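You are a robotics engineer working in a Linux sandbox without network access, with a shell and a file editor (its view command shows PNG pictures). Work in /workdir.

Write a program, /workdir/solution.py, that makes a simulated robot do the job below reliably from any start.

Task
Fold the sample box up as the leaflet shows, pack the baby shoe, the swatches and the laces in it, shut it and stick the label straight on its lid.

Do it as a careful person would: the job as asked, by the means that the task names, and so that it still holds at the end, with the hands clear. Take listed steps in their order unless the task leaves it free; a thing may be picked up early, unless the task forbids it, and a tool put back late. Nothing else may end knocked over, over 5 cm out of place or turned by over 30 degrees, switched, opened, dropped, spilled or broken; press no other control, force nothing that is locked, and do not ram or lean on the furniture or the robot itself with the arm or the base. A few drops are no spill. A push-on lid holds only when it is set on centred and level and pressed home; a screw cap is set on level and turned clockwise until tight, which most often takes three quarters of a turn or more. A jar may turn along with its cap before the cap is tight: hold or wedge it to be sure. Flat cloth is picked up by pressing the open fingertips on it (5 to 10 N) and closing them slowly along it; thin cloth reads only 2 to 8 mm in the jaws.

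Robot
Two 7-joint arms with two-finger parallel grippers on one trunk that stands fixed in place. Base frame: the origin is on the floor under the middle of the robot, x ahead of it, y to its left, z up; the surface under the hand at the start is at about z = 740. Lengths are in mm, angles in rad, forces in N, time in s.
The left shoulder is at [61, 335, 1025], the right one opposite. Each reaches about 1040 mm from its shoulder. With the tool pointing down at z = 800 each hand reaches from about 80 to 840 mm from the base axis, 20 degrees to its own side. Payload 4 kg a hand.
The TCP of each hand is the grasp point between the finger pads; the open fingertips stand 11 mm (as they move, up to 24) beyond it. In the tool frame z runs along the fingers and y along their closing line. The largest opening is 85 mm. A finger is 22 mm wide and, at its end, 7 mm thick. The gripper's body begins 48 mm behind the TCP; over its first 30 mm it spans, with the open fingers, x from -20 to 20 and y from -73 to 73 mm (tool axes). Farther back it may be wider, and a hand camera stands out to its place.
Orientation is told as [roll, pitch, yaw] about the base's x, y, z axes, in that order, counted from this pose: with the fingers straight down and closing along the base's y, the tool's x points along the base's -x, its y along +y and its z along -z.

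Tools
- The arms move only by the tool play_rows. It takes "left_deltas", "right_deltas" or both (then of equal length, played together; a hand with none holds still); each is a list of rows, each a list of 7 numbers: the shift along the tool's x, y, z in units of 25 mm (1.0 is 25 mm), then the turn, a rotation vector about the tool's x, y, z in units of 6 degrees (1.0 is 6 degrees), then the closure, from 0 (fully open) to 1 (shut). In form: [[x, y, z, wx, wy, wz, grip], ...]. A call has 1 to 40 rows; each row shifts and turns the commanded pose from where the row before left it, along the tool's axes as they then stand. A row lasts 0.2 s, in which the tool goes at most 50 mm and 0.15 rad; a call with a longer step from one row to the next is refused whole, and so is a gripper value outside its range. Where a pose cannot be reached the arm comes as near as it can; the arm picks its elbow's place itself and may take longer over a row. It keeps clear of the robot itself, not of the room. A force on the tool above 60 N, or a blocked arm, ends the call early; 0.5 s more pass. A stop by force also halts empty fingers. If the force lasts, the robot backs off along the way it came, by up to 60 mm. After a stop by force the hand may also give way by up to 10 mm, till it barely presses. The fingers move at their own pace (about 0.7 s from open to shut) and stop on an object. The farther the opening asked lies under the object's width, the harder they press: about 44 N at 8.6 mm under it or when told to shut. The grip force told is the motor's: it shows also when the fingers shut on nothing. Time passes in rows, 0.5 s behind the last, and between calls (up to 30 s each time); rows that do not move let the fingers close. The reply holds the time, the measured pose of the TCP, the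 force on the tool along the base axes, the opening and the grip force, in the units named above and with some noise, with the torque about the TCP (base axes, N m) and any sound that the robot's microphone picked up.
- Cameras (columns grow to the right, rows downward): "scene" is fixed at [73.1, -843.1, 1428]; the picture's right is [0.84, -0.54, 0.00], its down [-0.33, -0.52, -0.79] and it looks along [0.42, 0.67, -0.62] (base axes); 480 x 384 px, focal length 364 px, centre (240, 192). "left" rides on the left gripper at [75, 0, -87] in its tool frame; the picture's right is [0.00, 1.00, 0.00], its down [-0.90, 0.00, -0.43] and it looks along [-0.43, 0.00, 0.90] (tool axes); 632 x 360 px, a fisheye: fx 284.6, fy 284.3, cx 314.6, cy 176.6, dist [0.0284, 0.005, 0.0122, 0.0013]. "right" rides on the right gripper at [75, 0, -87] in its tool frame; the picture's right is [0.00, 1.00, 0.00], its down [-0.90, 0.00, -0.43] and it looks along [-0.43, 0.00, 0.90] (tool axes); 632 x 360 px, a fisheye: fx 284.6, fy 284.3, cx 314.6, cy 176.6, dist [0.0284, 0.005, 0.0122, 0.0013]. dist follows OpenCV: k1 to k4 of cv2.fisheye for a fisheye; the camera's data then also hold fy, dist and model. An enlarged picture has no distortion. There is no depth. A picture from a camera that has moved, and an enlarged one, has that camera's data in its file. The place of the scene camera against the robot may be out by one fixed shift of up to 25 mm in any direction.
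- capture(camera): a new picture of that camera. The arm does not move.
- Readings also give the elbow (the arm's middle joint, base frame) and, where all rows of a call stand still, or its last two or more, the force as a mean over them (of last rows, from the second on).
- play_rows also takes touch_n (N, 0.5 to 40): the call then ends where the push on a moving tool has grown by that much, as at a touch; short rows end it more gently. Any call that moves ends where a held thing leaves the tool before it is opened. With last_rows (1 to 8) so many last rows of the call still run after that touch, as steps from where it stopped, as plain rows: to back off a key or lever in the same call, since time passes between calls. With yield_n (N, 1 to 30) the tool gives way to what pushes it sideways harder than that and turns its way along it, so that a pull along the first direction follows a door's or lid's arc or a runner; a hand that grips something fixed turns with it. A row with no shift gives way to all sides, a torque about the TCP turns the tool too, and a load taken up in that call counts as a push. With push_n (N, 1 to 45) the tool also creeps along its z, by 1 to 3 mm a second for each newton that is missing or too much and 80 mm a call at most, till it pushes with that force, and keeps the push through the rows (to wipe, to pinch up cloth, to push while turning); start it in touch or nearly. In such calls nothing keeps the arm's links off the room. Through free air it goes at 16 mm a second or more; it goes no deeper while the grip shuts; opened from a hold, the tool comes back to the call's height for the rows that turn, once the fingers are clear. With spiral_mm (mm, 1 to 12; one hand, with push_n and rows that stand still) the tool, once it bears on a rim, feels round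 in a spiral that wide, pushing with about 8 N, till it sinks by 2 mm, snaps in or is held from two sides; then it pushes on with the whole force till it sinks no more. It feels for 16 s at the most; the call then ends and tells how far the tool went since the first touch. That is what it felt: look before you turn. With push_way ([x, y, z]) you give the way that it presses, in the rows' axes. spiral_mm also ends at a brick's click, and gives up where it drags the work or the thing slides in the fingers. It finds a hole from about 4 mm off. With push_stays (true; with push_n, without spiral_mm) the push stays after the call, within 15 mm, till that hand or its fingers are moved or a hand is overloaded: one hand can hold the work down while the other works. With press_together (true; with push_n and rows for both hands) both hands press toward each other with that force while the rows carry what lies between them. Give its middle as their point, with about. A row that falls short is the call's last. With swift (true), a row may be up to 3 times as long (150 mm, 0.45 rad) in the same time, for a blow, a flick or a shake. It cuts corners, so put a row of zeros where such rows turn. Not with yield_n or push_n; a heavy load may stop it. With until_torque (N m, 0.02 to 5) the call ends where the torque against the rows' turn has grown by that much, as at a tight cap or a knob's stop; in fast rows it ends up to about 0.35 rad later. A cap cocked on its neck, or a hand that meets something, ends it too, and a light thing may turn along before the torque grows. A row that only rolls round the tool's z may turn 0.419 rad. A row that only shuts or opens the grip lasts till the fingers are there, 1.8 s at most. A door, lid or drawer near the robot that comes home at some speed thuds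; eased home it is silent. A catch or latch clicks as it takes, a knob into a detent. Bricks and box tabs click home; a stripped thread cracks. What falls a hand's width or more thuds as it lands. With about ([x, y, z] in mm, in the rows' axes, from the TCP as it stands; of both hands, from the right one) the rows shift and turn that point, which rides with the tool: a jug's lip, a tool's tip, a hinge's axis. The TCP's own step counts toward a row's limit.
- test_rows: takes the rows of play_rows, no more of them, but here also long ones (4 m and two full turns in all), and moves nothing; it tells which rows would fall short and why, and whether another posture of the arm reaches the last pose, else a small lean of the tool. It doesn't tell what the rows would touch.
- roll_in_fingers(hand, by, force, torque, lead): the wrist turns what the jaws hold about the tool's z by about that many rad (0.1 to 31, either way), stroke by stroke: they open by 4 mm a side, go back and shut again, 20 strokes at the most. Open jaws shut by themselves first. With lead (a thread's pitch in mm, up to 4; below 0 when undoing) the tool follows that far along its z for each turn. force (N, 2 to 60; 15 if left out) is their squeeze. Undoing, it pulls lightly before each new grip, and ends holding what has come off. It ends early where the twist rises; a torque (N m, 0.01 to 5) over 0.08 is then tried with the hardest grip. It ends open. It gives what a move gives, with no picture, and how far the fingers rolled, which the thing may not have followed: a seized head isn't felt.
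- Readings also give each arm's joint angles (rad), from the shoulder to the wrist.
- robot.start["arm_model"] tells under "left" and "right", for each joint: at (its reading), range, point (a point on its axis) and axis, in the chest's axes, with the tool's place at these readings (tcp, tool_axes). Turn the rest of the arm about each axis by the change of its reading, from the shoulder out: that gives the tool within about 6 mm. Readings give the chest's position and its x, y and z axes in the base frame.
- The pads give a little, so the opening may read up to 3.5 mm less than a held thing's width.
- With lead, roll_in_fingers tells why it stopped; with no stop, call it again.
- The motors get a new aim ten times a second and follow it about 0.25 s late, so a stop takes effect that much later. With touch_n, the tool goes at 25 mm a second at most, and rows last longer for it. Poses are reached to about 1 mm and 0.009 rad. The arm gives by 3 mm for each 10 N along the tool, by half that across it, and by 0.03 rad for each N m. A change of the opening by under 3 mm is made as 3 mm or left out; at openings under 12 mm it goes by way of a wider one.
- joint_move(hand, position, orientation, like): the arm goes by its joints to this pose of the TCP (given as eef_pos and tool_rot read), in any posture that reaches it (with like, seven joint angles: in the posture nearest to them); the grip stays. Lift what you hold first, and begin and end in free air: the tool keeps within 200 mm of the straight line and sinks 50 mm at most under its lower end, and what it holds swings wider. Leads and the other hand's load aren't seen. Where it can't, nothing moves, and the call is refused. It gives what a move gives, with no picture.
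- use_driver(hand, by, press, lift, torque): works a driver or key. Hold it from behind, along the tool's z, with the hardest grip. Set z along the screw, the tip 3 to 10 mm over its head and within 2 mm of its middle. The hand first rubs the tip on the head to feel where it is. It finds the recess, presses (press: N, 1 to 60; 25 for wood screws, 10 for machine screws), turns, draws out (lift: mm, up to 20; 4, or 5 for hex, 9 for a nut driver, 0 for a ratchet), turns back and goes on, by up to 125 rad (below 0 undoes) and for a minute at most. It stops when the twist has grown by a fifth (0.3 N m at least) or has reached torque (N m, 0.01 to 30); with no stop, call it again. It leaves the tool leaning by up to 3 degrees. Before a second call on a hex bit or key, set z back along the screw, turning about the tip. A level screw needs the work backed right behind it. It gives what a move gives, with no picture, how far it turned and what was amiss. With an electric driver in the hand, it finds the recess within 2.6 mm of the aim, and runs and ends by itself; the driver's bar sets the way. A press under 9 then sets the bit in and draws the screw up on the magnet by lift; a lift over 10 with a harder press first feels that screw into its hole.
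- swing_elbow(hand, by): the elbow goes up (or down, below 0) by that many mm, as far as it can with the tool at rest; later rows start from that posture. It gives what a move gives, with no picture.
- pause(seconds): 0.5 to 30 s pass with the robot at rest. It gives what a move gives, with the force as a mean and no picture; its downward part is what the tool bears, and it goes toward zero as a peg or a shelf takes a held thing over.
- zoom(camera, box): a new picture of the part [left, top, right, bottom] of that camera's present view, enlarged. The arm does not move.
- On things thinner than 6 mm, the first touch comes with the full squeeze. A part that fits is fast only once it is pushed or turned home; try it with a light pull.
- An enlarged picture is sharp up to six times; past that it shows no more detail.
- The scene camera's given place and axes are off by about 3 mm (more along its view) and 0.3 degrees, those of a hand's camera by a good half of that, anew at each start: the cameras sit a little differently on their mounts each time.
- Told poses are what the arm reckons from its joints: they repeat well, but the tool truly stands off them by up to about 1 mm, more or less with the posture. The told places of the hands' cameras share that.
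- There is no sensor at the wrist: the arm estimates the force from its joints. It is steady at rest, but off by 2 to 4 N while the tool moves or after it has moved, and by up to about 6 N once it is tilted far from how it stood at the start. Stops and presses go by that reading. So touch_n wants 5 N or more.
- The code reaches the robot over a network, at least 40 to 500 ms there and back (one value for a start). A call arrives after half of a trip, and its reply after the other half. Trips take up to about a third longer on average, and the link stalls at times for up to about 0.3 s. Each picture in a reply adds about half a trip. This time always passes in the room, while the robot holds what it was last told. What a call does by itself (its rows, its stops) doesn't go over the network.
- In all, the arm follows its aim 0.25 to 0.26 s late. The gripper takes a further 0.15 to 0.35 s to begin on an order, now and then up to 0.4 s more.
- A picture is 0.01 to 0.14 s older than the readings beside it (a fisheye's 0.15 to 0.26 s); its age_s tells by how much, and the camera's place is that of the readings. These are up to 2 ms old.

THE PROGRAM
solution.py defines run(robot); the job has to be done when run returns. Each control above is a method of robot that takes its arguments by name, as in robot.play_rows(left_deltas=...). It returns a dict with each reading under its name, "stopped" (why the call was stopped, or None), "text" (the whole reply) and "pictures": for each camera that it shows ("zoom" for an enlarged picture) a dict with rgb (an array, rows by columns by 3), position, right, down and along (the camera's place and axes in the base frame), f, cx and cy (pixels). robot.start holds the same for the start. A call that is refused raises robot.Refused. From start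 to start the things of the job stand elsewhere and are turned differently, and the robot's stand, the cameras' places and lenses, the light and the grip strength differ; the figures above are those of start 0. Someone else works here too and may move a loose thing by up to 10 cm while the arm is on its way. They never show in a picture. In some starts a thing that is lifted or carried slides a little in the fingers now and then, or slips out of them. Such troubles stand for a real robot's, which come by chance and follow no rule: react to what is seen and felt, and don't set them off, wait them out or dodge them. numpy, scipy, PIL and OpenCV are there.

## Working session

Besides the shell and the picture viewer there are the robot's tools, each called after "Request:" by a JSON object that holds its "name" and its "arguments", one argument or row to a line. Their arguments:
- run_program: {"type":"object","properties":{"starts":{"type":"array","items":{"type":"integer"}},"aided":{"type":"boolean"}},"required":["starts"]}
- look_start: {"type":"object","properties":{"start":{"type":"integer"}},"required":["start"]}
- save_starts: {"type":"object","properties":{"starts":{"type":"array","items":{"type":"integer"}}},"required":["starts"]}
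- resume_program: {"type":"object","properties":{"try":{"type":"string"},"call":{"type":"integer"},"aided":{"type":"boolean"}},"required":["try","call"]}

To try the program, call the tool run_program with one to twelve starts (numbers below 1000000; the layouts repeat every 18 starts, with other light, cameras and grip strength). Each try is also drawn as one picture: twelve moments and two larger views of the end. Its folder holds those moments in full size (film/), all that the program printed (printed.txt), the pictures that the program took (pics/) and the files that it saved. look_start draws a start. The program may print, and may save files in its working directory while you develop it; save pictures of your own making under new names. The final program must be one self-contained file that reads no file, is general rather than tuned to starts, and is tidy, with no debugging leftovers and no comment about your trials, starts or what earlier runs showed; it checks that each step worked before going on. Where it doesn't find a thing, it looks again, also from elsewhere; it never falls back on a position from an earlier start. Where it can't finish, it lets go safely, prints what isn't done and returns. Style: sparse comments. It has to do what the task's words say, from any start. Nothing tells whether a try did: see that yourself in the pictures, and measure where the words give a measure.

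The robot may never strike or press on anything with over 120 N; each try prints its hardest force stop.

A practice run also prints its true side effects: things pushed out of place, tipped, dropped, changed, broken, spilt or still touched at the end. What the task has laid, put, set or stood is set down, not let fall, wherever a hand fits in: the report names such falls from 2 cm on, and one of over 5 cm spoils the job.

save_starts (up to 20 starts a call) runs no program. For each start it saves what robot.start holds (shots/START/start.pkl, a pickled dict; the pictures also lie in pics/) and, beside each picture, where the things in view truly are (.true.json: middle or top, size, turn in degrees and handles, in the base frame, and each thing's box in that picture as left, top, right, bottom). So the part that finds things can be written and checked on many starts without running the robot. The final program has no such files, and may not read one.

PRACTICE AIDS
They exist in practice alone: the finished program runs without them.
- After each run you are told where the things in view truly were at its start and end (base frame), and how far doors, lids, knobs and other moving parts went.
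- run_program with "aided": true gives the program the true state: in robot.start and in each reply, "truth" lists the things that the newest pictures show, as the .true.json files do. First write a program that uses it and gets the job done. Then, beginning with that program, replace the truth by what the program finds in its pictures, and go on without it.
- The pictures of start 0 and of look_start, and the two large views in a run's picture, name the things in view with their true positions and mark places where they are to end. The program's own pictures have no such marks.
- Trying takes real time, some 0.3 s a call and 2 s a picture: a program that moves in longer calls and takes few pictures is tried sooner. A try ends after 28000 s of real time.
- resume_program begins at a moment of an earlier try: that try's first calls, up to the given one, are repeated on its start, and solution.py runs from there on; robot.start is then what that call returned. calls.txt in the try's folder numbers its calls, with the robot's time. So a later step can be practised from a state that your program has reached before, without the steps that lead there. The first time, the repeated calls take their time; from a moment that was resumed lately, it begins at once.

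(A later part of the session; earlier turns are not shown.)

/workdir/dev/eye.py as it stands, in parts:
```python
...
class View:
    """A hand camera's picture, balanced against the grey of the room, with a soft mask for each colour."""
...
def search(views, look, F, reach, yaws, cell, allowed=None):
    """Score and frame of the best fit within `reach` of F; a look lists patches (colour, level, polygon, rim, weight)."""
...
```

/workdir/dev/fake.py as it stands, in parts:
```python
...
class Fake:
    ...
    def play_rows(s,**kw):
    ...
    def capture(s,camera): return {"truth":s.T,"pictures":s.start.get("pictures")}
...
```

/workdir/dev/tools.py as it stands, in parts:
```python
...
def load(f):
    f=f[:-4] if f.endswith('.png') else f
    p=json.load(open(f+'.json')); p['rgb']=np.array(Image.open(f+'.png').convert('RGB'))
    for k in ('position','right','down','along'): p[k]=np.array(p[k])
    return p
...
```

```bash
cd /workdir; grep -h -B2 -A2 "left the tool" runs/*/printed.txt | cut -c1-330 | head -40; echo; grep -ho "|[^|]*" runs/*/printed.txt | sed 's/[0-9.-]\+/N/g' | cut -c1-200 | sort | uniq -c | sort -rn | head -20
```

```text
pinch t7 r[-91.3 -39.6 13.7] f[-5 -6 16] w82 box467,71,741,-2/0 
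  ff 10.0
a12 t9 r[-84.0 -38.8 20.2] f[-1 -2 4] w78 box469,72,741,-2/0  STOP:stopped in row 3 (right hand): the held thing left the tool; the commanded pose  |stopped in row 3 (right hand): the held thing left the tool; the commanded pose is now the measured 
a30 t11 r[-79.4 -40.4 25.4] f[2 1 6] w76 box464,71,742,-2/0 
a60 t13 r[-84.6 -42.8 30.6] f[1 -0 3] w69 box458,69,741,-2/0 
--
squeezed t110 l[0.7 76.9 63.1] d[-1 13 -30] f[-11 -2 57] w34 LFe92 LBe92 LI102
open t112 l[2.2 77.1 68.1] d[0 0 0] f[-0 2 11] w28 box455,-8,741,-1/0 LT5 LI101 STOP: |stops so far: 1, the hardest at 60 N |stopped in row 3 (left hand): the force on the tool passed its limit at 60 N (the readings are from after the stop); the commanded pose is now the measured one
free t112 box454,-13,741,-1/0 LFe84 LBe82 LO74 LT4 LI74 STOP: |stopped in row 2 (left hand): the held thing left the tool; the commanded pose is now the measured one
side ALL F73 B66 Lid? T? LFe84 LBe82 RFe-1 RBe-1 LO74 LT4 LI74 RO0 RT? RI? LW? RW?
ear t120 r[31.0 -55.8 18.4] d[-0 -1 -0] f[1 -2 0] box454,-14,741,-1/0 B70 LFe75 LBe74 RBe147 LO47 LT1 LI57
--
down t117 r[28.0 -85.6 45.7] d[0 -2 -7] f[-1 2 12] w19 Lid-9 RFe90 RBe90 RO90 RT22 RI136
deep t119 r[29.5 -87.0 24.1] d[-1 -1 -6] f[1 2 9] w16 RT44 RI126
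palm t121 r[29.2 -87.4 11.7] d[0 0 0] f[0 -0 1] w16 box455,1,742,0/0 RT49 RI124 STOP: |stopped in row 4 (right hand): the held thing left the tool; the commanded pose is now the measured one
palm t123 r[29.7 -87.4 8.5] d[-1 -0 -12] f[-7 -3 28] w16 RT71 RI103
squeezed t124 r[30.0 -90.4 8.2] d[-1 1 -12] f[-4 -2 22] w10 RT69 RI111
--
level t194 l[28.9 81.9 52.5] d[-1 1 -2] f[-3 -4 4] w34 box458,4,741,0/0 LFe92 LBe92 LO86 LT12 LI119
down t196 l[29.0 85.7 44.4] d[-1 2 -6] f[-4 -3 11] w18 LFe90 LBe90 LO90 LT24 LI136
deep t198 l[30.9 87.3 29.9] d[0 0 0] f[-1 -2 2] w16 box458,5,742,0/0 LT43 LI127 STOP: |stopped in row 4 (left hand): the held thing left the tool; the commanded pose is now the measured one
palm t200 l[30.1 87.1 11.1] d[-2 1 -5] f[-2 -1 13] w16 box458,4,741,0/0 LT49 LI124
palm t202 l[29.6 87.1 8.7] d[-2 1 -13] f[-6 2 31] w16 box458,4,742,0/0 LT71 LI104
--
level t23 l[-15.1 -13.1 194.3] d[0 1 0] f[-3 -6 -22] w7 r[-59.5 -200.2 139.8] d[-0 0 0] f[1 0 0] w85
    {'centre': [631.0, 314.0, 896.0], 'size': [100.0, 92.0, 0.0], 'yaw': -113.0, 'tilt': 53, 'foot_top_z': [854.0, 938.0]}
over t24 l[-73.1 208.1 199.2] d[0 0 0] f[-5 -6 -0] r[-151.0 38.2 145.8] d[0 0 0] f[1 -0 0] w85 STOP: |stopped in row 1 (left hand): the held thing left the tool; the commanded pose is now the measured one
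    {'centre': [676.0, 283.0, 836.0], 'size': [100.0, 92.0, 0.0], 'yaw': -112.0, 'tilt': 90, 'foot_top_z': [790.0, 882.0]}
down 58 t33 l[-40.9 112.7 135.4] d[0 0 0] f[-3 -4 -0] r[-150.7 38.3 146.2] d[-0 -0 -0] f[2 1 0] w85 box532,59,742,9/0 STOP: |stops so far: 1, the hardest at 83 N |stopped in row 37 (left hand): the force on the tool passed its limit at 83 N (the readings are from after the stop); the commanded pose is now the measured one
--
peel 115 36 t36 l[-11.0 -12.4 105.5] d[3 0 2] f[-10 -2 -6] r[-39.7 -200.9 140.1] d[-0 0 -0] f[2 -0 0] w85
    {'centre': [601.0, 325.0, 830.0], 'size': [100.0, 92.0, 0.0], 'yaw': -94.0, 'tilt': 0, 'foot_top_z': [814.0, 846.0]}
peel 120 50 t40 l[2.9 -12.2 119.2] d[0 0 0] f[-1 -3 0] r[-39.6 -200.9 140.0] d[-0 0 0] f[2 -0 0] w85 STOP: |stopped in row 7 (left hand): the held thing left the tool; the commanded pose is now the measured one
    {'centre': [601.0, 325.0, 815.0], 'size': [100.0, 92.0, 0.0], 'yaw': -94.0, 'tilt': 0, 'foot_top_z': [814.0, 816.0]}
peel 120 70 t41 l[3.6 -12.3 121.0] d[0 0 0] f[-2 -3 -1] r[-39.6 -200.9 140.1] d[-0 0 -0] f[1 -1 0] w85 STOP: |stopped in row 1 (left hand): the held thing left the tool; the commanded pose is now the measured one
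    {'centre': [601.0, 325.0, 815.0], 'size': [100.0, 92.0, 0.0], 'yaw': -94.0, 'tilt': 0, 'foot_top_z': [814.0, 816.0]}
peel 120 100 t46 l[27.3 -11.6 160.9] d[-0 -0 1] f[-2 -2 -0] r[-39.6 -200.9 140.1] d[-0 0 -0] f[2 -0 0] w85
--
lifted t268 r[333.1 -172.9 880.2] d[-0 -0 -0] f[1 -0 -0] w66
down t274 r[-27.4 3.3 23.7] d[-2 -3 -18] f[-8 -3 30] w66 box505,5,741,1/0 Lid-24

     33 |stops so far: N, the hardest at N N
     32 |hardest press of base, trunk or arm so far: N N
     11 |stops so far: N, the hardest at N N 
      7 |stopped in row N (left hand): the force on the tool passed its limit at N N (the readings are from after the stop); the commanded pose is now the measured one
      5 |stopped in row N (left hand): the held thing left the tool; the commanded pose is now the measured one
      3 |the right forearm leant on something, up to N N 
      3 |stopped in row N (right hand): the force on the tool passed its limit at N N (the readings are from after the stop); the commanded pose is now the measured one
      2 |stopped in row N (right hand): the held thing left the tool; the commanded pose is now the measured one
      2 |right hand out of reach, approached as far as the arm can: row N (row N: the arm would meet the othe
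      2 |left hand out of reach, approached as far as the arm can: row N (row N: the arm would meet the other arm; short by N mm and N rad)
      2 |heard: click, click
      1 |the right wrist leant on something, up to N N 
      1 |the left forearm leant on something, up to N N
      1 |stops so far: N 
      1 |stopped in row N (right hand): the held thing left the tool; the commanded pose is now the measured 
      1 |stopped in row N (right hand): the force on the tool changed by as much as was asked; the commanded
      1 |stopped in row N (right hand): the arm was blocked (forearm on something outside); the commanded pose is now the measured one
      1 |stopped in row N (left hand): the force on the tool passed its limit at N N (the readings are from 
      1 |left hand out of reach, approached as far as the arm can: row N (row N: joint N at its end (N is at the shoulder); short by N mm and N rad)
      1 |hardest press of base, trunk or arm so far: N N 
```

```bash
cd /workdir; cut -c1-170 runs/025_start12/printed.txt | head -60; echo ......; cut -c1-170 runs/026_start12/printed.txt
```

```text
landing [29.0, 460.0, 0.0, 0.0, 31.0]
push -1.5 t10 r[-136.5 -30.9 0.2] d[8 -1 1] f[-11 -0 4] l[9.5 -24.8 4.5] d[-10 3 -17] f[5 -4 22] box532,60,741,9/0
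a20 t12 r[-132.6 -30.9 21.1] d[9 -0 3] f[-10 -0 -0] F18
a82 t14 r[-80.9 -31.0 62.8] d[1 -0 1] f[-3 0 2] F81
at wall -1 t19 r[-82.5 -49.0 39.6] d[-0 -1 0] f[1 1 2] w64 F43
pinched t23 r[-82.7 -49.3 40.5] d[-0 -1 -0] f[1 1 1] w3 box533,60,741,9/0 F64
not listed ('back wall', 'lid')
air t28 r[-95.9 -49.2 334.6] d[-0 -1 -0] f[3 1 2] w3 l[246.5 161.8 217.6] d[1 -1 -1] f[-2 -4 -1] w85 box441,0,1022,0/22 F19
air t30
lid t32 r[-95.9 -49.1 334.6] d[-0 -1 -0] f[2 0 1] w3 l[220.0 62.5 190.8] d[0 -0 0] f[-2 -6 0] w3 box441,0,1022,0/21
front over t35 r[-44.3 -47.7 169.9] d[-0 -2 -1] f[-1 1 3] w3 l[165.6 61.9 321.2] d[0 0 1] f[0 -6 -4] w3 box440,1,897,1/24 F139 B26 Lid1 RFe-4 RO-2
up t51 r[-71.3 -48.5 45.5] d[-0 -1 -2] f[-0 1 3] w3 l[17.9 61.4 174.4] d[-0 1 -1] f[-0 -7 0] w3 box460,0,742,1/0 F80 B104 RFe-1 RO-1
over t53 r[-74.5 -48.3 44.6] d[0 -2 -2] f[-2 2 4] w3 l[-3.1 61.1 159.9] d[1 1 -4] f[-2 -5 8] w3 box460,1,742,0/0 F76 B134 Lid-34
back t60 r[-64.5 -49.5 45.9] d[1 -1 -2] f[-2 1 4] w3 l[108.4 61.5 171.5] d[-1 1 -7] f[-0 -4 12] w3 box458,0,741,1/0 F91 B86 Lid-19 LW-1
free t62 l[107.8 61.3 171.6] d[-0 1 -7] f[-0 -4 12] w3 box457,1,742,0/0 F84
not listed ('right front ear', 'right back ear', 'front wall')
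ear t71 r[-45.8 -45.7 14.6] d[-1 -1 -1] f[3 -1 -0] box456,1,742,0/0 F79 B87 Lid-20 RFe168
off t73 box457,1,742,0/0 RFe93
ear t79 r[46.4 -45.6 14.2] d[0 -1 -0] f[-1 -0 1] box456,2,742,0/0 B86 Lid-18 RBe172 RW-1
off t82 RBe95
erect t85 r[-75.3 -53.8 45.0] d[1 -1 0] f[-3 -2 1] F92
erected t87 F84
held t89 l[76.0 61.1 179.1] d[1 -0 -10] f[-1 -3 19] w3 B92 Lid-10
ears t92 r[0.2 -246.3 7.9] d[-0 -1 0] f[0 1 1]
not listed ('right inner wall', 'right outer wall', 'right wall top', 'front wall')
push -2.6 t94 r[-1.1 -238.0 0.0] d[0 7 -1] f[1 -12 4] l[76.0 61.0 179.1] d[1 -0 -10] f[-1 -2 18] w3
a20 t96 r[-2.6 -232.4 21.3] d[2 6 0] f[-4 -11 1] box456,4,741,-1/0 RT9 RI9 LW0
a92 t98 r[-1.6 -172.3 63.0] d[0 -0 -1] f[-1 -2 5] RI80
hem t100 r[0.4 -185.8 41.2] d[-0 -1 -0] f[2 -0 1] w72 box456,4,742,-1/0 RT0 RI38
pinched t102 r[-0.0 -183.8 41.2] d[0 -3 0] f[2 2 0] w3 box456,4,741,-1/0 RO2 RT5 RI56
lifted t105 r[0.4 -102.5 115.9] d[-0 0 0] f[0 -2 -2] w3 box455,1,742,0/0 RO76 RT-0 RI25
let go t107 r[-0.4 -156.6 142.4] d[0 -1 -1] f[0 0 -0] w40 RO35 RI35
astride t112 r[-5.2 -93.6 84.2] d[0 0 -1] f[1 -2 1] w62 RO80 RT5 RI53
level t114 r[-4.6 -79.3 64.7] d[-0 0 -1] f[-0 -0 3] w50 RO85 RT11 RI83
level ALL F? B92 Lid-10 T0 LFe? LBe? RFe93 RBe95 LO? LT? LI? RO85 RT11 RI82 LW-0 RW-1
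not listed ('right inner wall', 'right wall top', 'front wall')
down t116 r[-4.9 -80.0 56.1] d[-0 0 -1] f[1 -0 3] w43 RI102
down t117 r[-4.8 -81.5 49.3] d[-0 -1 -1] f[2 0 4] w33 box455,1,741,0/0 Lid-9 RFe89 RO86 RT10 RI121
down t118 r[-4.0 -83.7 43.6] d[-1 -1 -2] f[1 2 4] w24 RBe92 RO90 RI139
down t120 r[-4.0 -85.2 39.3] d[-1 -2 -3] f[1 4 5] w19 RFe90 RBe90 RT25 RI135
squeezed t122 r[-3.7 -88.8 39.0] d[-1 -1 -2] f[1 3 4] w12 l[75.9 59.4 179.2] d[1 2 -10] f[-1 -5 18] w3 RT45 RI128
squeezed ALL F86 B91 Lid-9 T0 LFe? LBe? RFe90 RBe90 LO? LT? LI? RO90 RT48 RI126 LW-0 RW-1
pressed t123 r[-3.8 -90.3 38.0] d[-1 0 -7] f[-0 -1 15] w9 F86 RT56 RI123
pressed t124 r[-3.8 -90.2 37.7] d[-1 0 -13] f[-3 -3 26] w9 RT58 RI121
pressed t125 r[-3.8 -90.2 37.6] d[-1 0 -20] f[-6 -6 40] w9 RT59 RI120
side ALL F86 B91 Lid-9 T0 LFe? LBe? RFe90 RBe90 LO? LT? LI? RO90 RT59 RI120 LW-0 RW-1
......
astride t113 r[28.1 -96.5 85.8] d[-0 1 -1] f[3 -2 1] w62 box455,1,742,0/0 B92 Lid-10 RFe93 RBe95 RO80 RT5 RI54 RW-1
level t116 r[28.0 -82.5 52.6] d[-0 -0 -2] f[-0 1 4] w33 box455,1,741,0/0 RFe89 RO86 RT10 RI121
down t117 r[28.0 -85.6 45.7] d[0 -2 -7] f[-1 2 12] w19 Lid-9 RFe90 RBe90 RO90 RT22 RI136
deep t119 r[29.5 -87.0 24.1] d[-1 -1 -6] f[1 2 9] w16 RT44 RI126
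palm t121 r[29.2 -87.4 11.7] d[0 0 0] f[0 -0 1] w16 box455,1,742,0/0 RT49 RI124 STOP: |stopped in row 4 (right hand): the held thing left the tool; the commanded pose is 
palm t123 r[29.7 -87.4 8.5] d[-1 -0 -12] f[-7 -3 28] w16 RT71 RI103
squeezed t124 r[30.0 -90.4 8.2] d[-1 1 -12] f[-4 -2 22] w10 RT69 RI111
pressed t125 r[30.2 -90.1 8.1] d[-1 1 -19] f[-6 -7 45] w10 box456,1,742,0/0
loose t128 r[31.1 -87.7 6.5] d[-2 -2 -18] f[-6 -6 37] w14 B91 RT88 RI93 |heard: click, click
up t130 r[28.2 -90.4 39.6] d[-0 0 0] f[1 -0 -0] w14 RT87
open t131 r[28.0 -89.2 39.5] d[-0 -1 1] f[0 0 0] w30
side ALL F88 B91 Lid-8 T0 LFe? LBe? RFe90 RBe90 LO? LT? LI? RO90 RT87 RI93 LW-0 RW-1
wall held t137 r[-9.5 -89.6 47.1] d[-1 -0 -9] f[-4 -2 20] w10 l[76.8 59.8 179.7] d[-0 -0 -1] f[-2 -4 0] w3 F88 RI94
lid back t142 l[154.1 62.6 141.2] d[-1 -1 -4] f[0 -4 -2] w3 box459,5,742,0/0 B88 Lid-49 LW-2
lid free ALL F88 B89 Lid-24 T? LFe? LBe-0 RFe90 RBe? LO? LT? LI? RO90 RT87 RI93 LW-1 RW-1
not listed ('left front ear', 'left back ear')
ear t158 l[-46.1 47.4 13.5] d[-1 -1 1] f[0 -2 -1] box458,4,742,0/0 LFe171
off t161
ear t167 l[47.2 46.4 13.5] d[-1 -0 1] f[-3 -3 -0] box459,3,742,0/0 LFe95 LBe172
off t168 box458,3,741,0/0
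ears t171 l[-0.1 247.9 8.0] d[0 -0 -0] f[-1 -1 0] box458,4,742,0/0
not listed ('left inner wall', 'left outer wall', 'left wall top')
push -2.3 t174 l[-0.5 238.3 0.3] d[-0 -7 -1] f[0 9 6] r[-8.5 -91.9 46.6] d[-4 -2 -8] f[0 -1 16] w10 box458,3,741,0/0
a20 t175 l[-0.6 232.0 21.3] d[-0 -5 0] f[-1 7 2] box458,0,741,0/0 LT9 LI9
a92 t178 l[-0.4 172.9 66.7] d[-1 -0 -5] f[-2 2 12] LT6 LI81
hem t180 l[-0.3 187.0 40.9] d[0 -0 0] f[-1 -1 -0] w73 box458,1,741,0/0 LT3 LI38
pinched t182 l[1.2 186.1 40.9] d[-1 1 0] f[-1 -4 -0] w3 box458,3,741,0/0 LT7 LI56
lifted t184 l[1.4 103.9 116.6] d[-1 -2 -1] f[2 2 2] w3 box458,4,742,0/0 LBe95 LO74 LT2 LI26 RI93
let go t187 l[0.7 158.5 142.4] d[-1 -1 -1] f[-0 -1 0] w40 LI36
astride t192 l[28.8 96.4 86.1] d[-1 -1 -1] f[-3 -3 -1] w62 LO79 LT7 LI53
level t194 l[28.9 81.9 52.5] d[-1 1 -2] f[-3 -4 4] w34 box458,4,741,0/0 LFe92 LBe92 LO86 LT12 LI119
down t196 l[29.0 85.7 44.4] d[-1 2 -6] f[-4 -3 11] w18 LFe90 LBe90 LO90 LT24 LI136
deep t198 l[30.9 87.3 29.9] d[0 0 0] f[-1 -2 2] w16 box458,5,742,0/0 LT43 LI127 STOP: |stopped in row 4 (left hand): the held thing left the tool; the commanded pose is n
palm t200 l[30.1 87.1 11.1] d[-2 1 -5] f[-2 -1 13] w16 box458,4,741,0/0 LT49 LI124
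palm t202 l[29.6 87.1 8.7] d[-2 1 -13] f[-6 2 31] w16 box458,4,742,0/0 LT71 LI104
squeezed t203 l[29.5 90.1 8.2] d[-1 -0 -13] f[-6 2 28] w9 LI110
pressed t204 l[29.6 90.0 8.2] d[-2 0 -20] f[-8 5 42] w9
loose t207 l[30.6 87.3 6.3] d[-3 3 -18] f[-6 3 37] w14 LT89 LI91 |heard: click, click
up t209 l[28.2 90.1 39.7] d[-0 -0 0] f[-2 -3 0] w14 LT88
open t210 l[27.8 89.9 39.8] d[0 0 0] f[-2 -3 0] w30
side ALL F? B? Lid? T? LFe90 LBe90 RFe90 RBe90 LO90 LT88 LI92 RO90 RT87 RI93 LW? RW?
```

```bash
mkdir -p /workdir/src; cd /workdir/src; cat > a_core.py <<'EOF'
"""Folds the sample box, packs the baby shoe, the swatches and the laces, shuts it and labels it.

Lengths are in mm, angles in degrees and forces in N. In the frame of the box, u points from the front wall to
the lid's hinge, v to the left and w up from the table.
"""
import math
import re

import cv2
import numpy as np
from scipy.optimize import least_squares
from scipy.spatial.transform import Rotation as Rot

TABLE = 740.0
CARD = 2.8
LID = 68.6
L, R = 1, -1
NAME = {L: 'left', R: 'right'}
DOWN = np.diag([-1.0, 1.0, -1.0])


class Trouble(Exception):
    pass


# ---------------------------------------------------------------- geometry
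def V(*a):
    return np.array(a, float)


def unit(v):
    return np.asarray(v, float) / np.linalg.norm(v)


def cs(deg):
    return V(math.cos(math.radians(deg)), math.sin(math.radians(deg)))


def turn(axis, deg):
    return cv2.Rodrigues(np.asarray(axis, float) * math.radians(deg))[0]


def rz(deg):
    return turn((0, 0, 1), deg)


def rotvec(M):
    return np.degrees(Rot.from_matrix(M).as_rotvec())


def wrap(deg, period=360.0):
    return (deg + period / 2) % period - period / 2


def span(a, b, step):
    """Even steps from a to b, without a."""
    return np.linspace(a, b, int(np.linalg.norm(b - a) / step) + 2)[1:]


def rect(u0, u1, v0, v1):
    return V((u0, v0), (u1, v0), (u1, v1), (u0, v1))


def mirrored(half):
    return V(*[(u, -v) for u, v in half], *half[::-1])


# A hand pose is [x, y, z, yaw, lean_x, lean_y, gap]: the point between the fingertips, the turn about the tool's
# axis, the way the wrist leans from the vertical, and the opening.
def tcp(q):
    M = tool_axes(q)
    return q[:3] - M[:, 2] * tip_length(q[6]), M


def tip_length(gap):
    return float(np.interp(gap, [0, 21, 42, 64, 85], [23.8, 23.5, 21.6, 17.6, 10.8]))


def tool_axes(q):
    return turn((-q[5], q[4], 0), 1) @ rz(q[3]) @ DOWN


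def posed(tip, M, gap, near):
    """The hand pose with the tool axes M, its yaw counted nearest to `near`."""
    up = -M[:, 2]
    side = np.hypot(*up[:2])
    lean = up[:2] / max(side, 1e-9) * math.degrees(math.atan2(side, up[2]))
    flat = turn((-lean[1], lean[0], 0), -1) @ M @ DOWN
    return V(*tip, near + wrap(math.degrees(math.atan2(flat[1, 0], flat[0, 0])) - near), *lean, gap)


def shifted(q, d=(0, 0, 0), gap=None):
    q = q.copy()
    q[:3] += d
    if gap is not None:
        q[6] = gap
    return q


def raised(q, dz, gap=None):
    return shifted(q, (0, 0, dz), gap)


def at_least(q, w):
    return raised(q, max(0, TABLE + w - q[2]))


def backed(q, d, gap=None):
    return shifted(q, -tool_axes(q)[:, 2] * d, gap)


def wrist(h, q):
    """The way from the shoulder to the wrist."""
    return backed(q, 333)[:3] - (60, h * 332, 1025)


def reach(h, q):
    return np.linalg.norm(wrist(h, q))


class Frame:
    """A place on the table. Hand poses are written for the left side (s = L) and mirrored for the right."""

    def __init__(self, x, y, yaw):
        self.o, self.yaw, self.M = V(x, y, TABLE), yaw, rz(yaw)

    def at(self, *p):
        return self.o + self.M @ V(*p)

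    def local(self, p):
        return (np.asarray(p) - self.o) @ self.M

    def moved(self, du, dv, yaw=0.0):
        return Frame(*self.at(du, dv, 0)[:2], self.yaw + yaw)

    def toward(self, F, share):
        return Frame(*(self.o + (F.o - self.o) * share)[:2], self.yaw + (F.yaw - self.yaw) * share)

    def near(self, F, mm, deg, period=360.0):
        return np.linalg.norm(F.o - self.o) < mm and abs(wrap(F.yaw - self.yaw, period)) < deg

    def tilted(self, lift, pitch):
        """The same frame lifted, with its far end raised about the front crease."""
        F = self.moved(0, 0)
        F.M = self.M @ turn((0, -1, 0), pitch)
        F.o = self.at(-64, 0, lift) + F.M @ V(64, 0, 0)
        return F

    def pose(self, s, u, v, w, yaw=0.0, lu=0.0, lv=0.0, gap=0.0):
        return V(*self.at(u, s * v, w), self.yaw + s * yaw, *(self.M @ V(lu, s * lv, 0))[:2], gap)

    def grip(self, s, tip, up, camera, gap, yaw):
        """The hand pose with the wrist toward `up` and the camera on the side `camera`."""
        m = V(1, s, 1)
        z, x = -self.M @ (unit(up) * m), self.M @ (unit(camera) * m)
        return posed(self.at(*(tip * m)), np.column_stack([x, np.cross(z, x), z]), gap, self.yaw + s * yaw)


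BASE = Frame(0, 0, 0)


# ---------------------------------------------------------------- arms
class Arms:
    def __init__(self, robot):
        self.robot, self.last = robot, robot.start
        self.mount = dict.fromkeys(NAME, np.zeros(6))
        self.clicks = 0
        self.aim = {}
        for h in NAME:
            roll = math.degrees(self.read(h, 'joint angles')[6])
            self.aim[h] = V(0, 0, 0, h * (150 - h * roll), 0, 0, self.width(h) if self.width(h) > 4 else 0)
            self.settle(h)

    def read(self, h, key):
        return self.last[NAME[h] + '_' + key]

    def force(self, h):
        return V(*self.read(h, 'wrist_force'))

    def width(self, h):
        return min(85.0, self.read(h, 'gripper_width'))

    def holds(self, h):
        return self.aim[h][6] == 0 and self.width(h) > 1.5

    def pose(self, h):
        M = Rot.from_euler('xyz', self.read(h, 'tool_rot')).as_matrix() @ DOWN
        gap = self.aim[h][6]
        return posed(V(*self.read(h, 'eef_pos')) + M[:, 2] * tip_length(gap), M, gap, self.aim[h][3])

    def settle(self, h):
        self.aim[h] = self.pose(h)

    @staticmethod
    def steps(a, b, speed, spin):
        n = 1
        while True:
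            ends = [tcp(a + (b - a) * i / n) for i in range(n + 1)]
            need = max(max(np.linalg.norm(q - p) / speed, np.linalg.norm(rotvec(M.T @ N)) / spin)
                       for (p, M), (q, N) in zip(ends, ends[1:]))
            if need <= 1.001 and abs(b[3] - a[3]) < 90 * n:
                return n
            n = max(n + 1, math.ceil(n * need - 0.01))

    def rows(self, h, way, counts):
        """Each row with the pose at which it ends."""
        q, out = self.aim[h], []
        p, M = tcp(q)
        for goal, n in zip(way, counts):
            for i in range(1, n + 1):
                mid = q + (goal - q) * i / n
                p1, M1 = tcp(mid)
                row = [*(p1 - p) @ M / 25, *rotvec(M.T @ M1) / 6, 1 - goal[6] / 85]
                out.append(([float(x) for x in row], mid))
                p, M = p1, M1
            q = goal
        return out

    def go(self, ways, speed=40.0, spin=8.0, wait=0, abreast=False, **options):
        """Moves the hands through their poses at `speed` mm and `spin` degrees a row; False after a touch or a loss."""
        counts = {h: [self.steps(a, b, speed, spin) for a, b in zip([self.aim[h], *way], way)] for h, way in ways.items()}
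        if abreast:
            counts = dict.fromkeys(ways, np.max(list(counts.values()), 0))
        rows = {h: self.rows(h, way, counts[h]) for h, way in ways.items()}
        n = max(map(len, rows.values())) + wait
        for r in rows.values():
            r += [([0.0] * 6 + r[-1][0][6:], r[-1][1])] * (n - len(r))
        for i in range(0, n, 40):
            self.last = self.robot.play_rows(**{NAME[h] + '_deltas': [x[0] for x in r[i:i + 40]] for h, r in rows.items()}, **options)
            self.clicks += ' '.join(re.findall('heard:.*', self.last['text'])).count('click')
            trace(self)
            if self.last['stopped']:
                return self.recover(rows, i, options)
            for h, r in rows.items():
                self.aim[h] = r[min(n, i + 40) - 1][1]
                if NAME[h] + ' hand out of reach' in self.last['text']:
                    self.settle(h)
        return True

    def recover(self, rows, first, options):
        """Takes up the poses after a stop, and goes on where nothing was hit or lost."""
        why = self.last['stopped']
        row = re.search(r'row (\d+)', why)
        done = first + (int(row.group(1)) - 1 if row else 0)
        rest = {h: [self.aim[h]] for h in NAME}
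        for h, r in rows.items():
            rest[h] = [x[1] for x in r[done:]]
            self.aim[h] = shifted(self.aim[h], gap=85 * (1 - r[done][0][6]))
            self.aim[h][3] = r[done][1][3]
        for h in NAME:
            self.settle(h)
        if 'left the tool' in why:
            h = L if 'left hand' in why else R
            if self.aim[h][6] == 0 and not self.holds(h):
                return False
            for h, r in rows.items():
                rest[h] = [shifted(q, gap=85 * (1 - x[0][6])) for q, x in zip(rest[h], r[done:])]
            return self.go(rest, 46, 8.5, **options)
        if 'as was asked' in why:
            return False
        raise Trouble(why)

    def move(self, h, *way, **options):
        return self.go({h: way}, **options)

    def travel(self, goals, w):
        """Up, across at the height w or more, and down to the goals in free air."""
        self.go({h: [at_least(self.aim[h], w), at_least(q, w), q] for h, q in goals.items()}, 45, 8.4)
        for h in goals:
            self.settle(h)

    def open(self, h, gap):
        self.move(h, shifted(self.aim[h], gap=gap), wait=2)

    def shut(self, h, q):
        self.move(h, shifted(q, gap=0), wait=3)
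        return self.holds(h)

    def bear(self, h, n):
        """Lowers or lifts the hand till it bears down with the force n."""
        for _ in range(3):
            more = n - self.force(h)[2]
            if abs(more) < 3:
                break
            self.move(h, raised(self.aim[h], -np.clip(0.5 * more, -10, 8)), speed=5)

    def press(self, h, q, n, sideways=(0, 0, 0)):
        self.move(h, q, pushing(h, q, V(*sideways) + (0, 0, -n)), speed=7)

    def pause(self, seconds):
        self.last = self.robot.pause(seconds=seconds)

    def look(self, *hands):
        self.pause(0.5)
        return [View(seen(self.robot.capture(camera=NAME[h]))['pictures'][NAME[h]], h, self.mount[h]) for h in hands]


def pushing(h, q, force):
    """The aim at which the springy arm holds its fingertip at q with that force."""
    r, z = V(q[0] - 60, q[1] - h * 330, 0) / 1000, V(0, 0, 1)
    side = np.cross(z, r)
    give = np.diag([0.7, 0.7, 0.3 + 1.05 * r @ r]) + 0.9 * np.outer(side, side) + 0.48 * (np.outer(r, z) + np.outer(z, r))
    return shifted(q, give @ np.asarray(force, float))
EOF
cd /workdir; python3 - <<'EOF'
import pickle,glob,math
import numpy as np
for s in range(0,18,3):
    st=pickle.load(open('shots/%d/start.pkl'%s,'rb'))
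    print([ (round(math.degrees(st[h+'_joint angles'][6])),np.round(np.degrees(st[h+'_tool_rot'])).tolist(),np.round(st[h+'_eef_pos']).tolist()) for h in('left','right')])
print(st.keys()); print(st['pictures']['left'].keys())
EOF
grep -h "STOP:stopped" runs/*/printed.txt | head -3 | cut -c1-300; grep -h "as much as" runs/*/printed.txt | cut -c1-400; grep -h "out of reach" runs/*/printed.txt | cut -c1-400
```

```text
[(138, [0.0, 0.0, 0.0], [453.0, 80.0, 1031.0]), (-145, [-0.0, -0.0, 0.0], [473.0, -408.0, 1047.0])]
[(143, [0.0, 0.0, 0.0], [436.0, 147.0, 1054.0]), (138, [0.0, -0.0, 0.0], [482.0, -250.0, 1046.0])]
[(158, [0.0, 0.0, 0.0], [487.0, 241.0, 1015.0]), (141, [0.0, 0.0, 0.0], [494.0, -227.0, 998.0])]
[(-152, [0.0, 0.0, 0.0], [482.0, 401.0, 1024.0]), (135, [0.0, 0.0, 0.0], [374.0, -37.0, 1037.0])]
[(149, [0.0, 0.0, 0.0], [542.0, 315.0, 993.0]), (143, [0.0, 0.0, 0.0], [532.0, -113.0, 1026.0])]
[(155, [0.0, 0.0, 0.0], [494.0, 227.0, 1020.0]), (140, [-0.0, 0.0, -0.0], [492.0, -229.0, 976.0])]
dict_keys(['stopped', 'text', 't', 'left_eef_pos', 'left_tool_rot', 'left_wrist_force', 'left_ft_torque', 'left_gripper_width', 'left_finger_force', 'left_joint angles', 'left_elbow', 'right_eef_pos', 'right_tool_rot', 'right_wrist_force', 'right_ft_torque', 'right_gripper_width', 'right_finger_force', 'right_joint angles', 'right_elbow', 'chest position', 'chest axes', 'pictures', 'arm_model'])
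dict_keys(['position', 'right', 'down', 'along', 'f', 'cx', 'cy', 'fy', 'dist', 'model', 'age_s', 'rgb'])
touchR t6 l[0.4 69.8 34.0] f[-0 0 0] w0 r[-149.8 -50.5 23.8] f[-1 -1 2] w0 box467,71,741,-2/0  STOP:stopped in row 10 (right hand): the force on the tool changed by as much as was  |stopped in row 10 (right hand): the force on the tool changed by as much as was asked; the commanded
a12 t9 r[-84.0 -38.8 20.2] f[-1 -2 4] w78 box469,72,741,-2/0  STOP:stopped in row 3 (right hand): the held thing left the tool; the commanded pose  |stopped in row 3 (right hand): the held thing left the tool; the commanded pose is now the measured 
a20 t33 r[-134.7 25.1 0.6] d[0 0 0] f[2 1 3] box471,13,741,10/0 STOP:stopped in row 3 (left hand): the force on the tool passed its limit at 60 N (th |stops so far: 1, the hardest at 60 N |stopped in row 3 (left hand): the force on the tool passed its limit at 60 N (the readings are from 
touchR t6 l[0.4 69.8 34.0] f[-0 0 0] w0 r[-149.8 -50.5 23.8] f[-1 -1 2] w0 box467,71,741,-2/0  STOP:stopped in row 10 (right hand): the force on the tool changed by as much as was  |stopped in row 10 (right hand): the force on the tool changed by as much as was asked; the commanded
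stopped in row 15 (right hand): the force on the tool changed by as much as was asked; the commanded pose now lies on the row's line, as far along as the tool got
a68 t36 r[-104.8 25.2 56.1] d[12 -0 -3] f[-11 -3 11] box501,30,741,3/0 F56 |right hand out of reach, approached as far as the arm can: row 6 (row 6: the arm would meet the othe
rel t37 r[-103.7 25.3 56.7] d[11 -0 21] f[-11 -3 11] |right hand out of reach, approached as far as the arm can: row 1 (row 1: the arm would meet the othe
a20 t11 l[-134.5 32.5 11.5] d[12 1 12] f[-15 -1 1] F10 |left hand out of reach, approached as far as the arm can: row 4 (row 4: the arm would meet the other arm; short by 6.0 mm and 0.0 rad)
a82 t12 l[-134.4 32.6 11.5] d[55 1 51] f[-15 -1 2] |left hand out of reach, approached as far as the arm can: row 2 (row 2: the arm would meet the other arm; short by 8.0 mm and 0.0 rad)
at wall 1 18 t18 l[-147.7 64.2 31.4] d[65 -9 9] f[-1 -3 1] w64 F0 |left hand out of reach, approached as far as the arm can: row 6 (row 6: joint 4 at its end (1 is at the shoulder); short by 6.0 mm and 0.07 rad)
```

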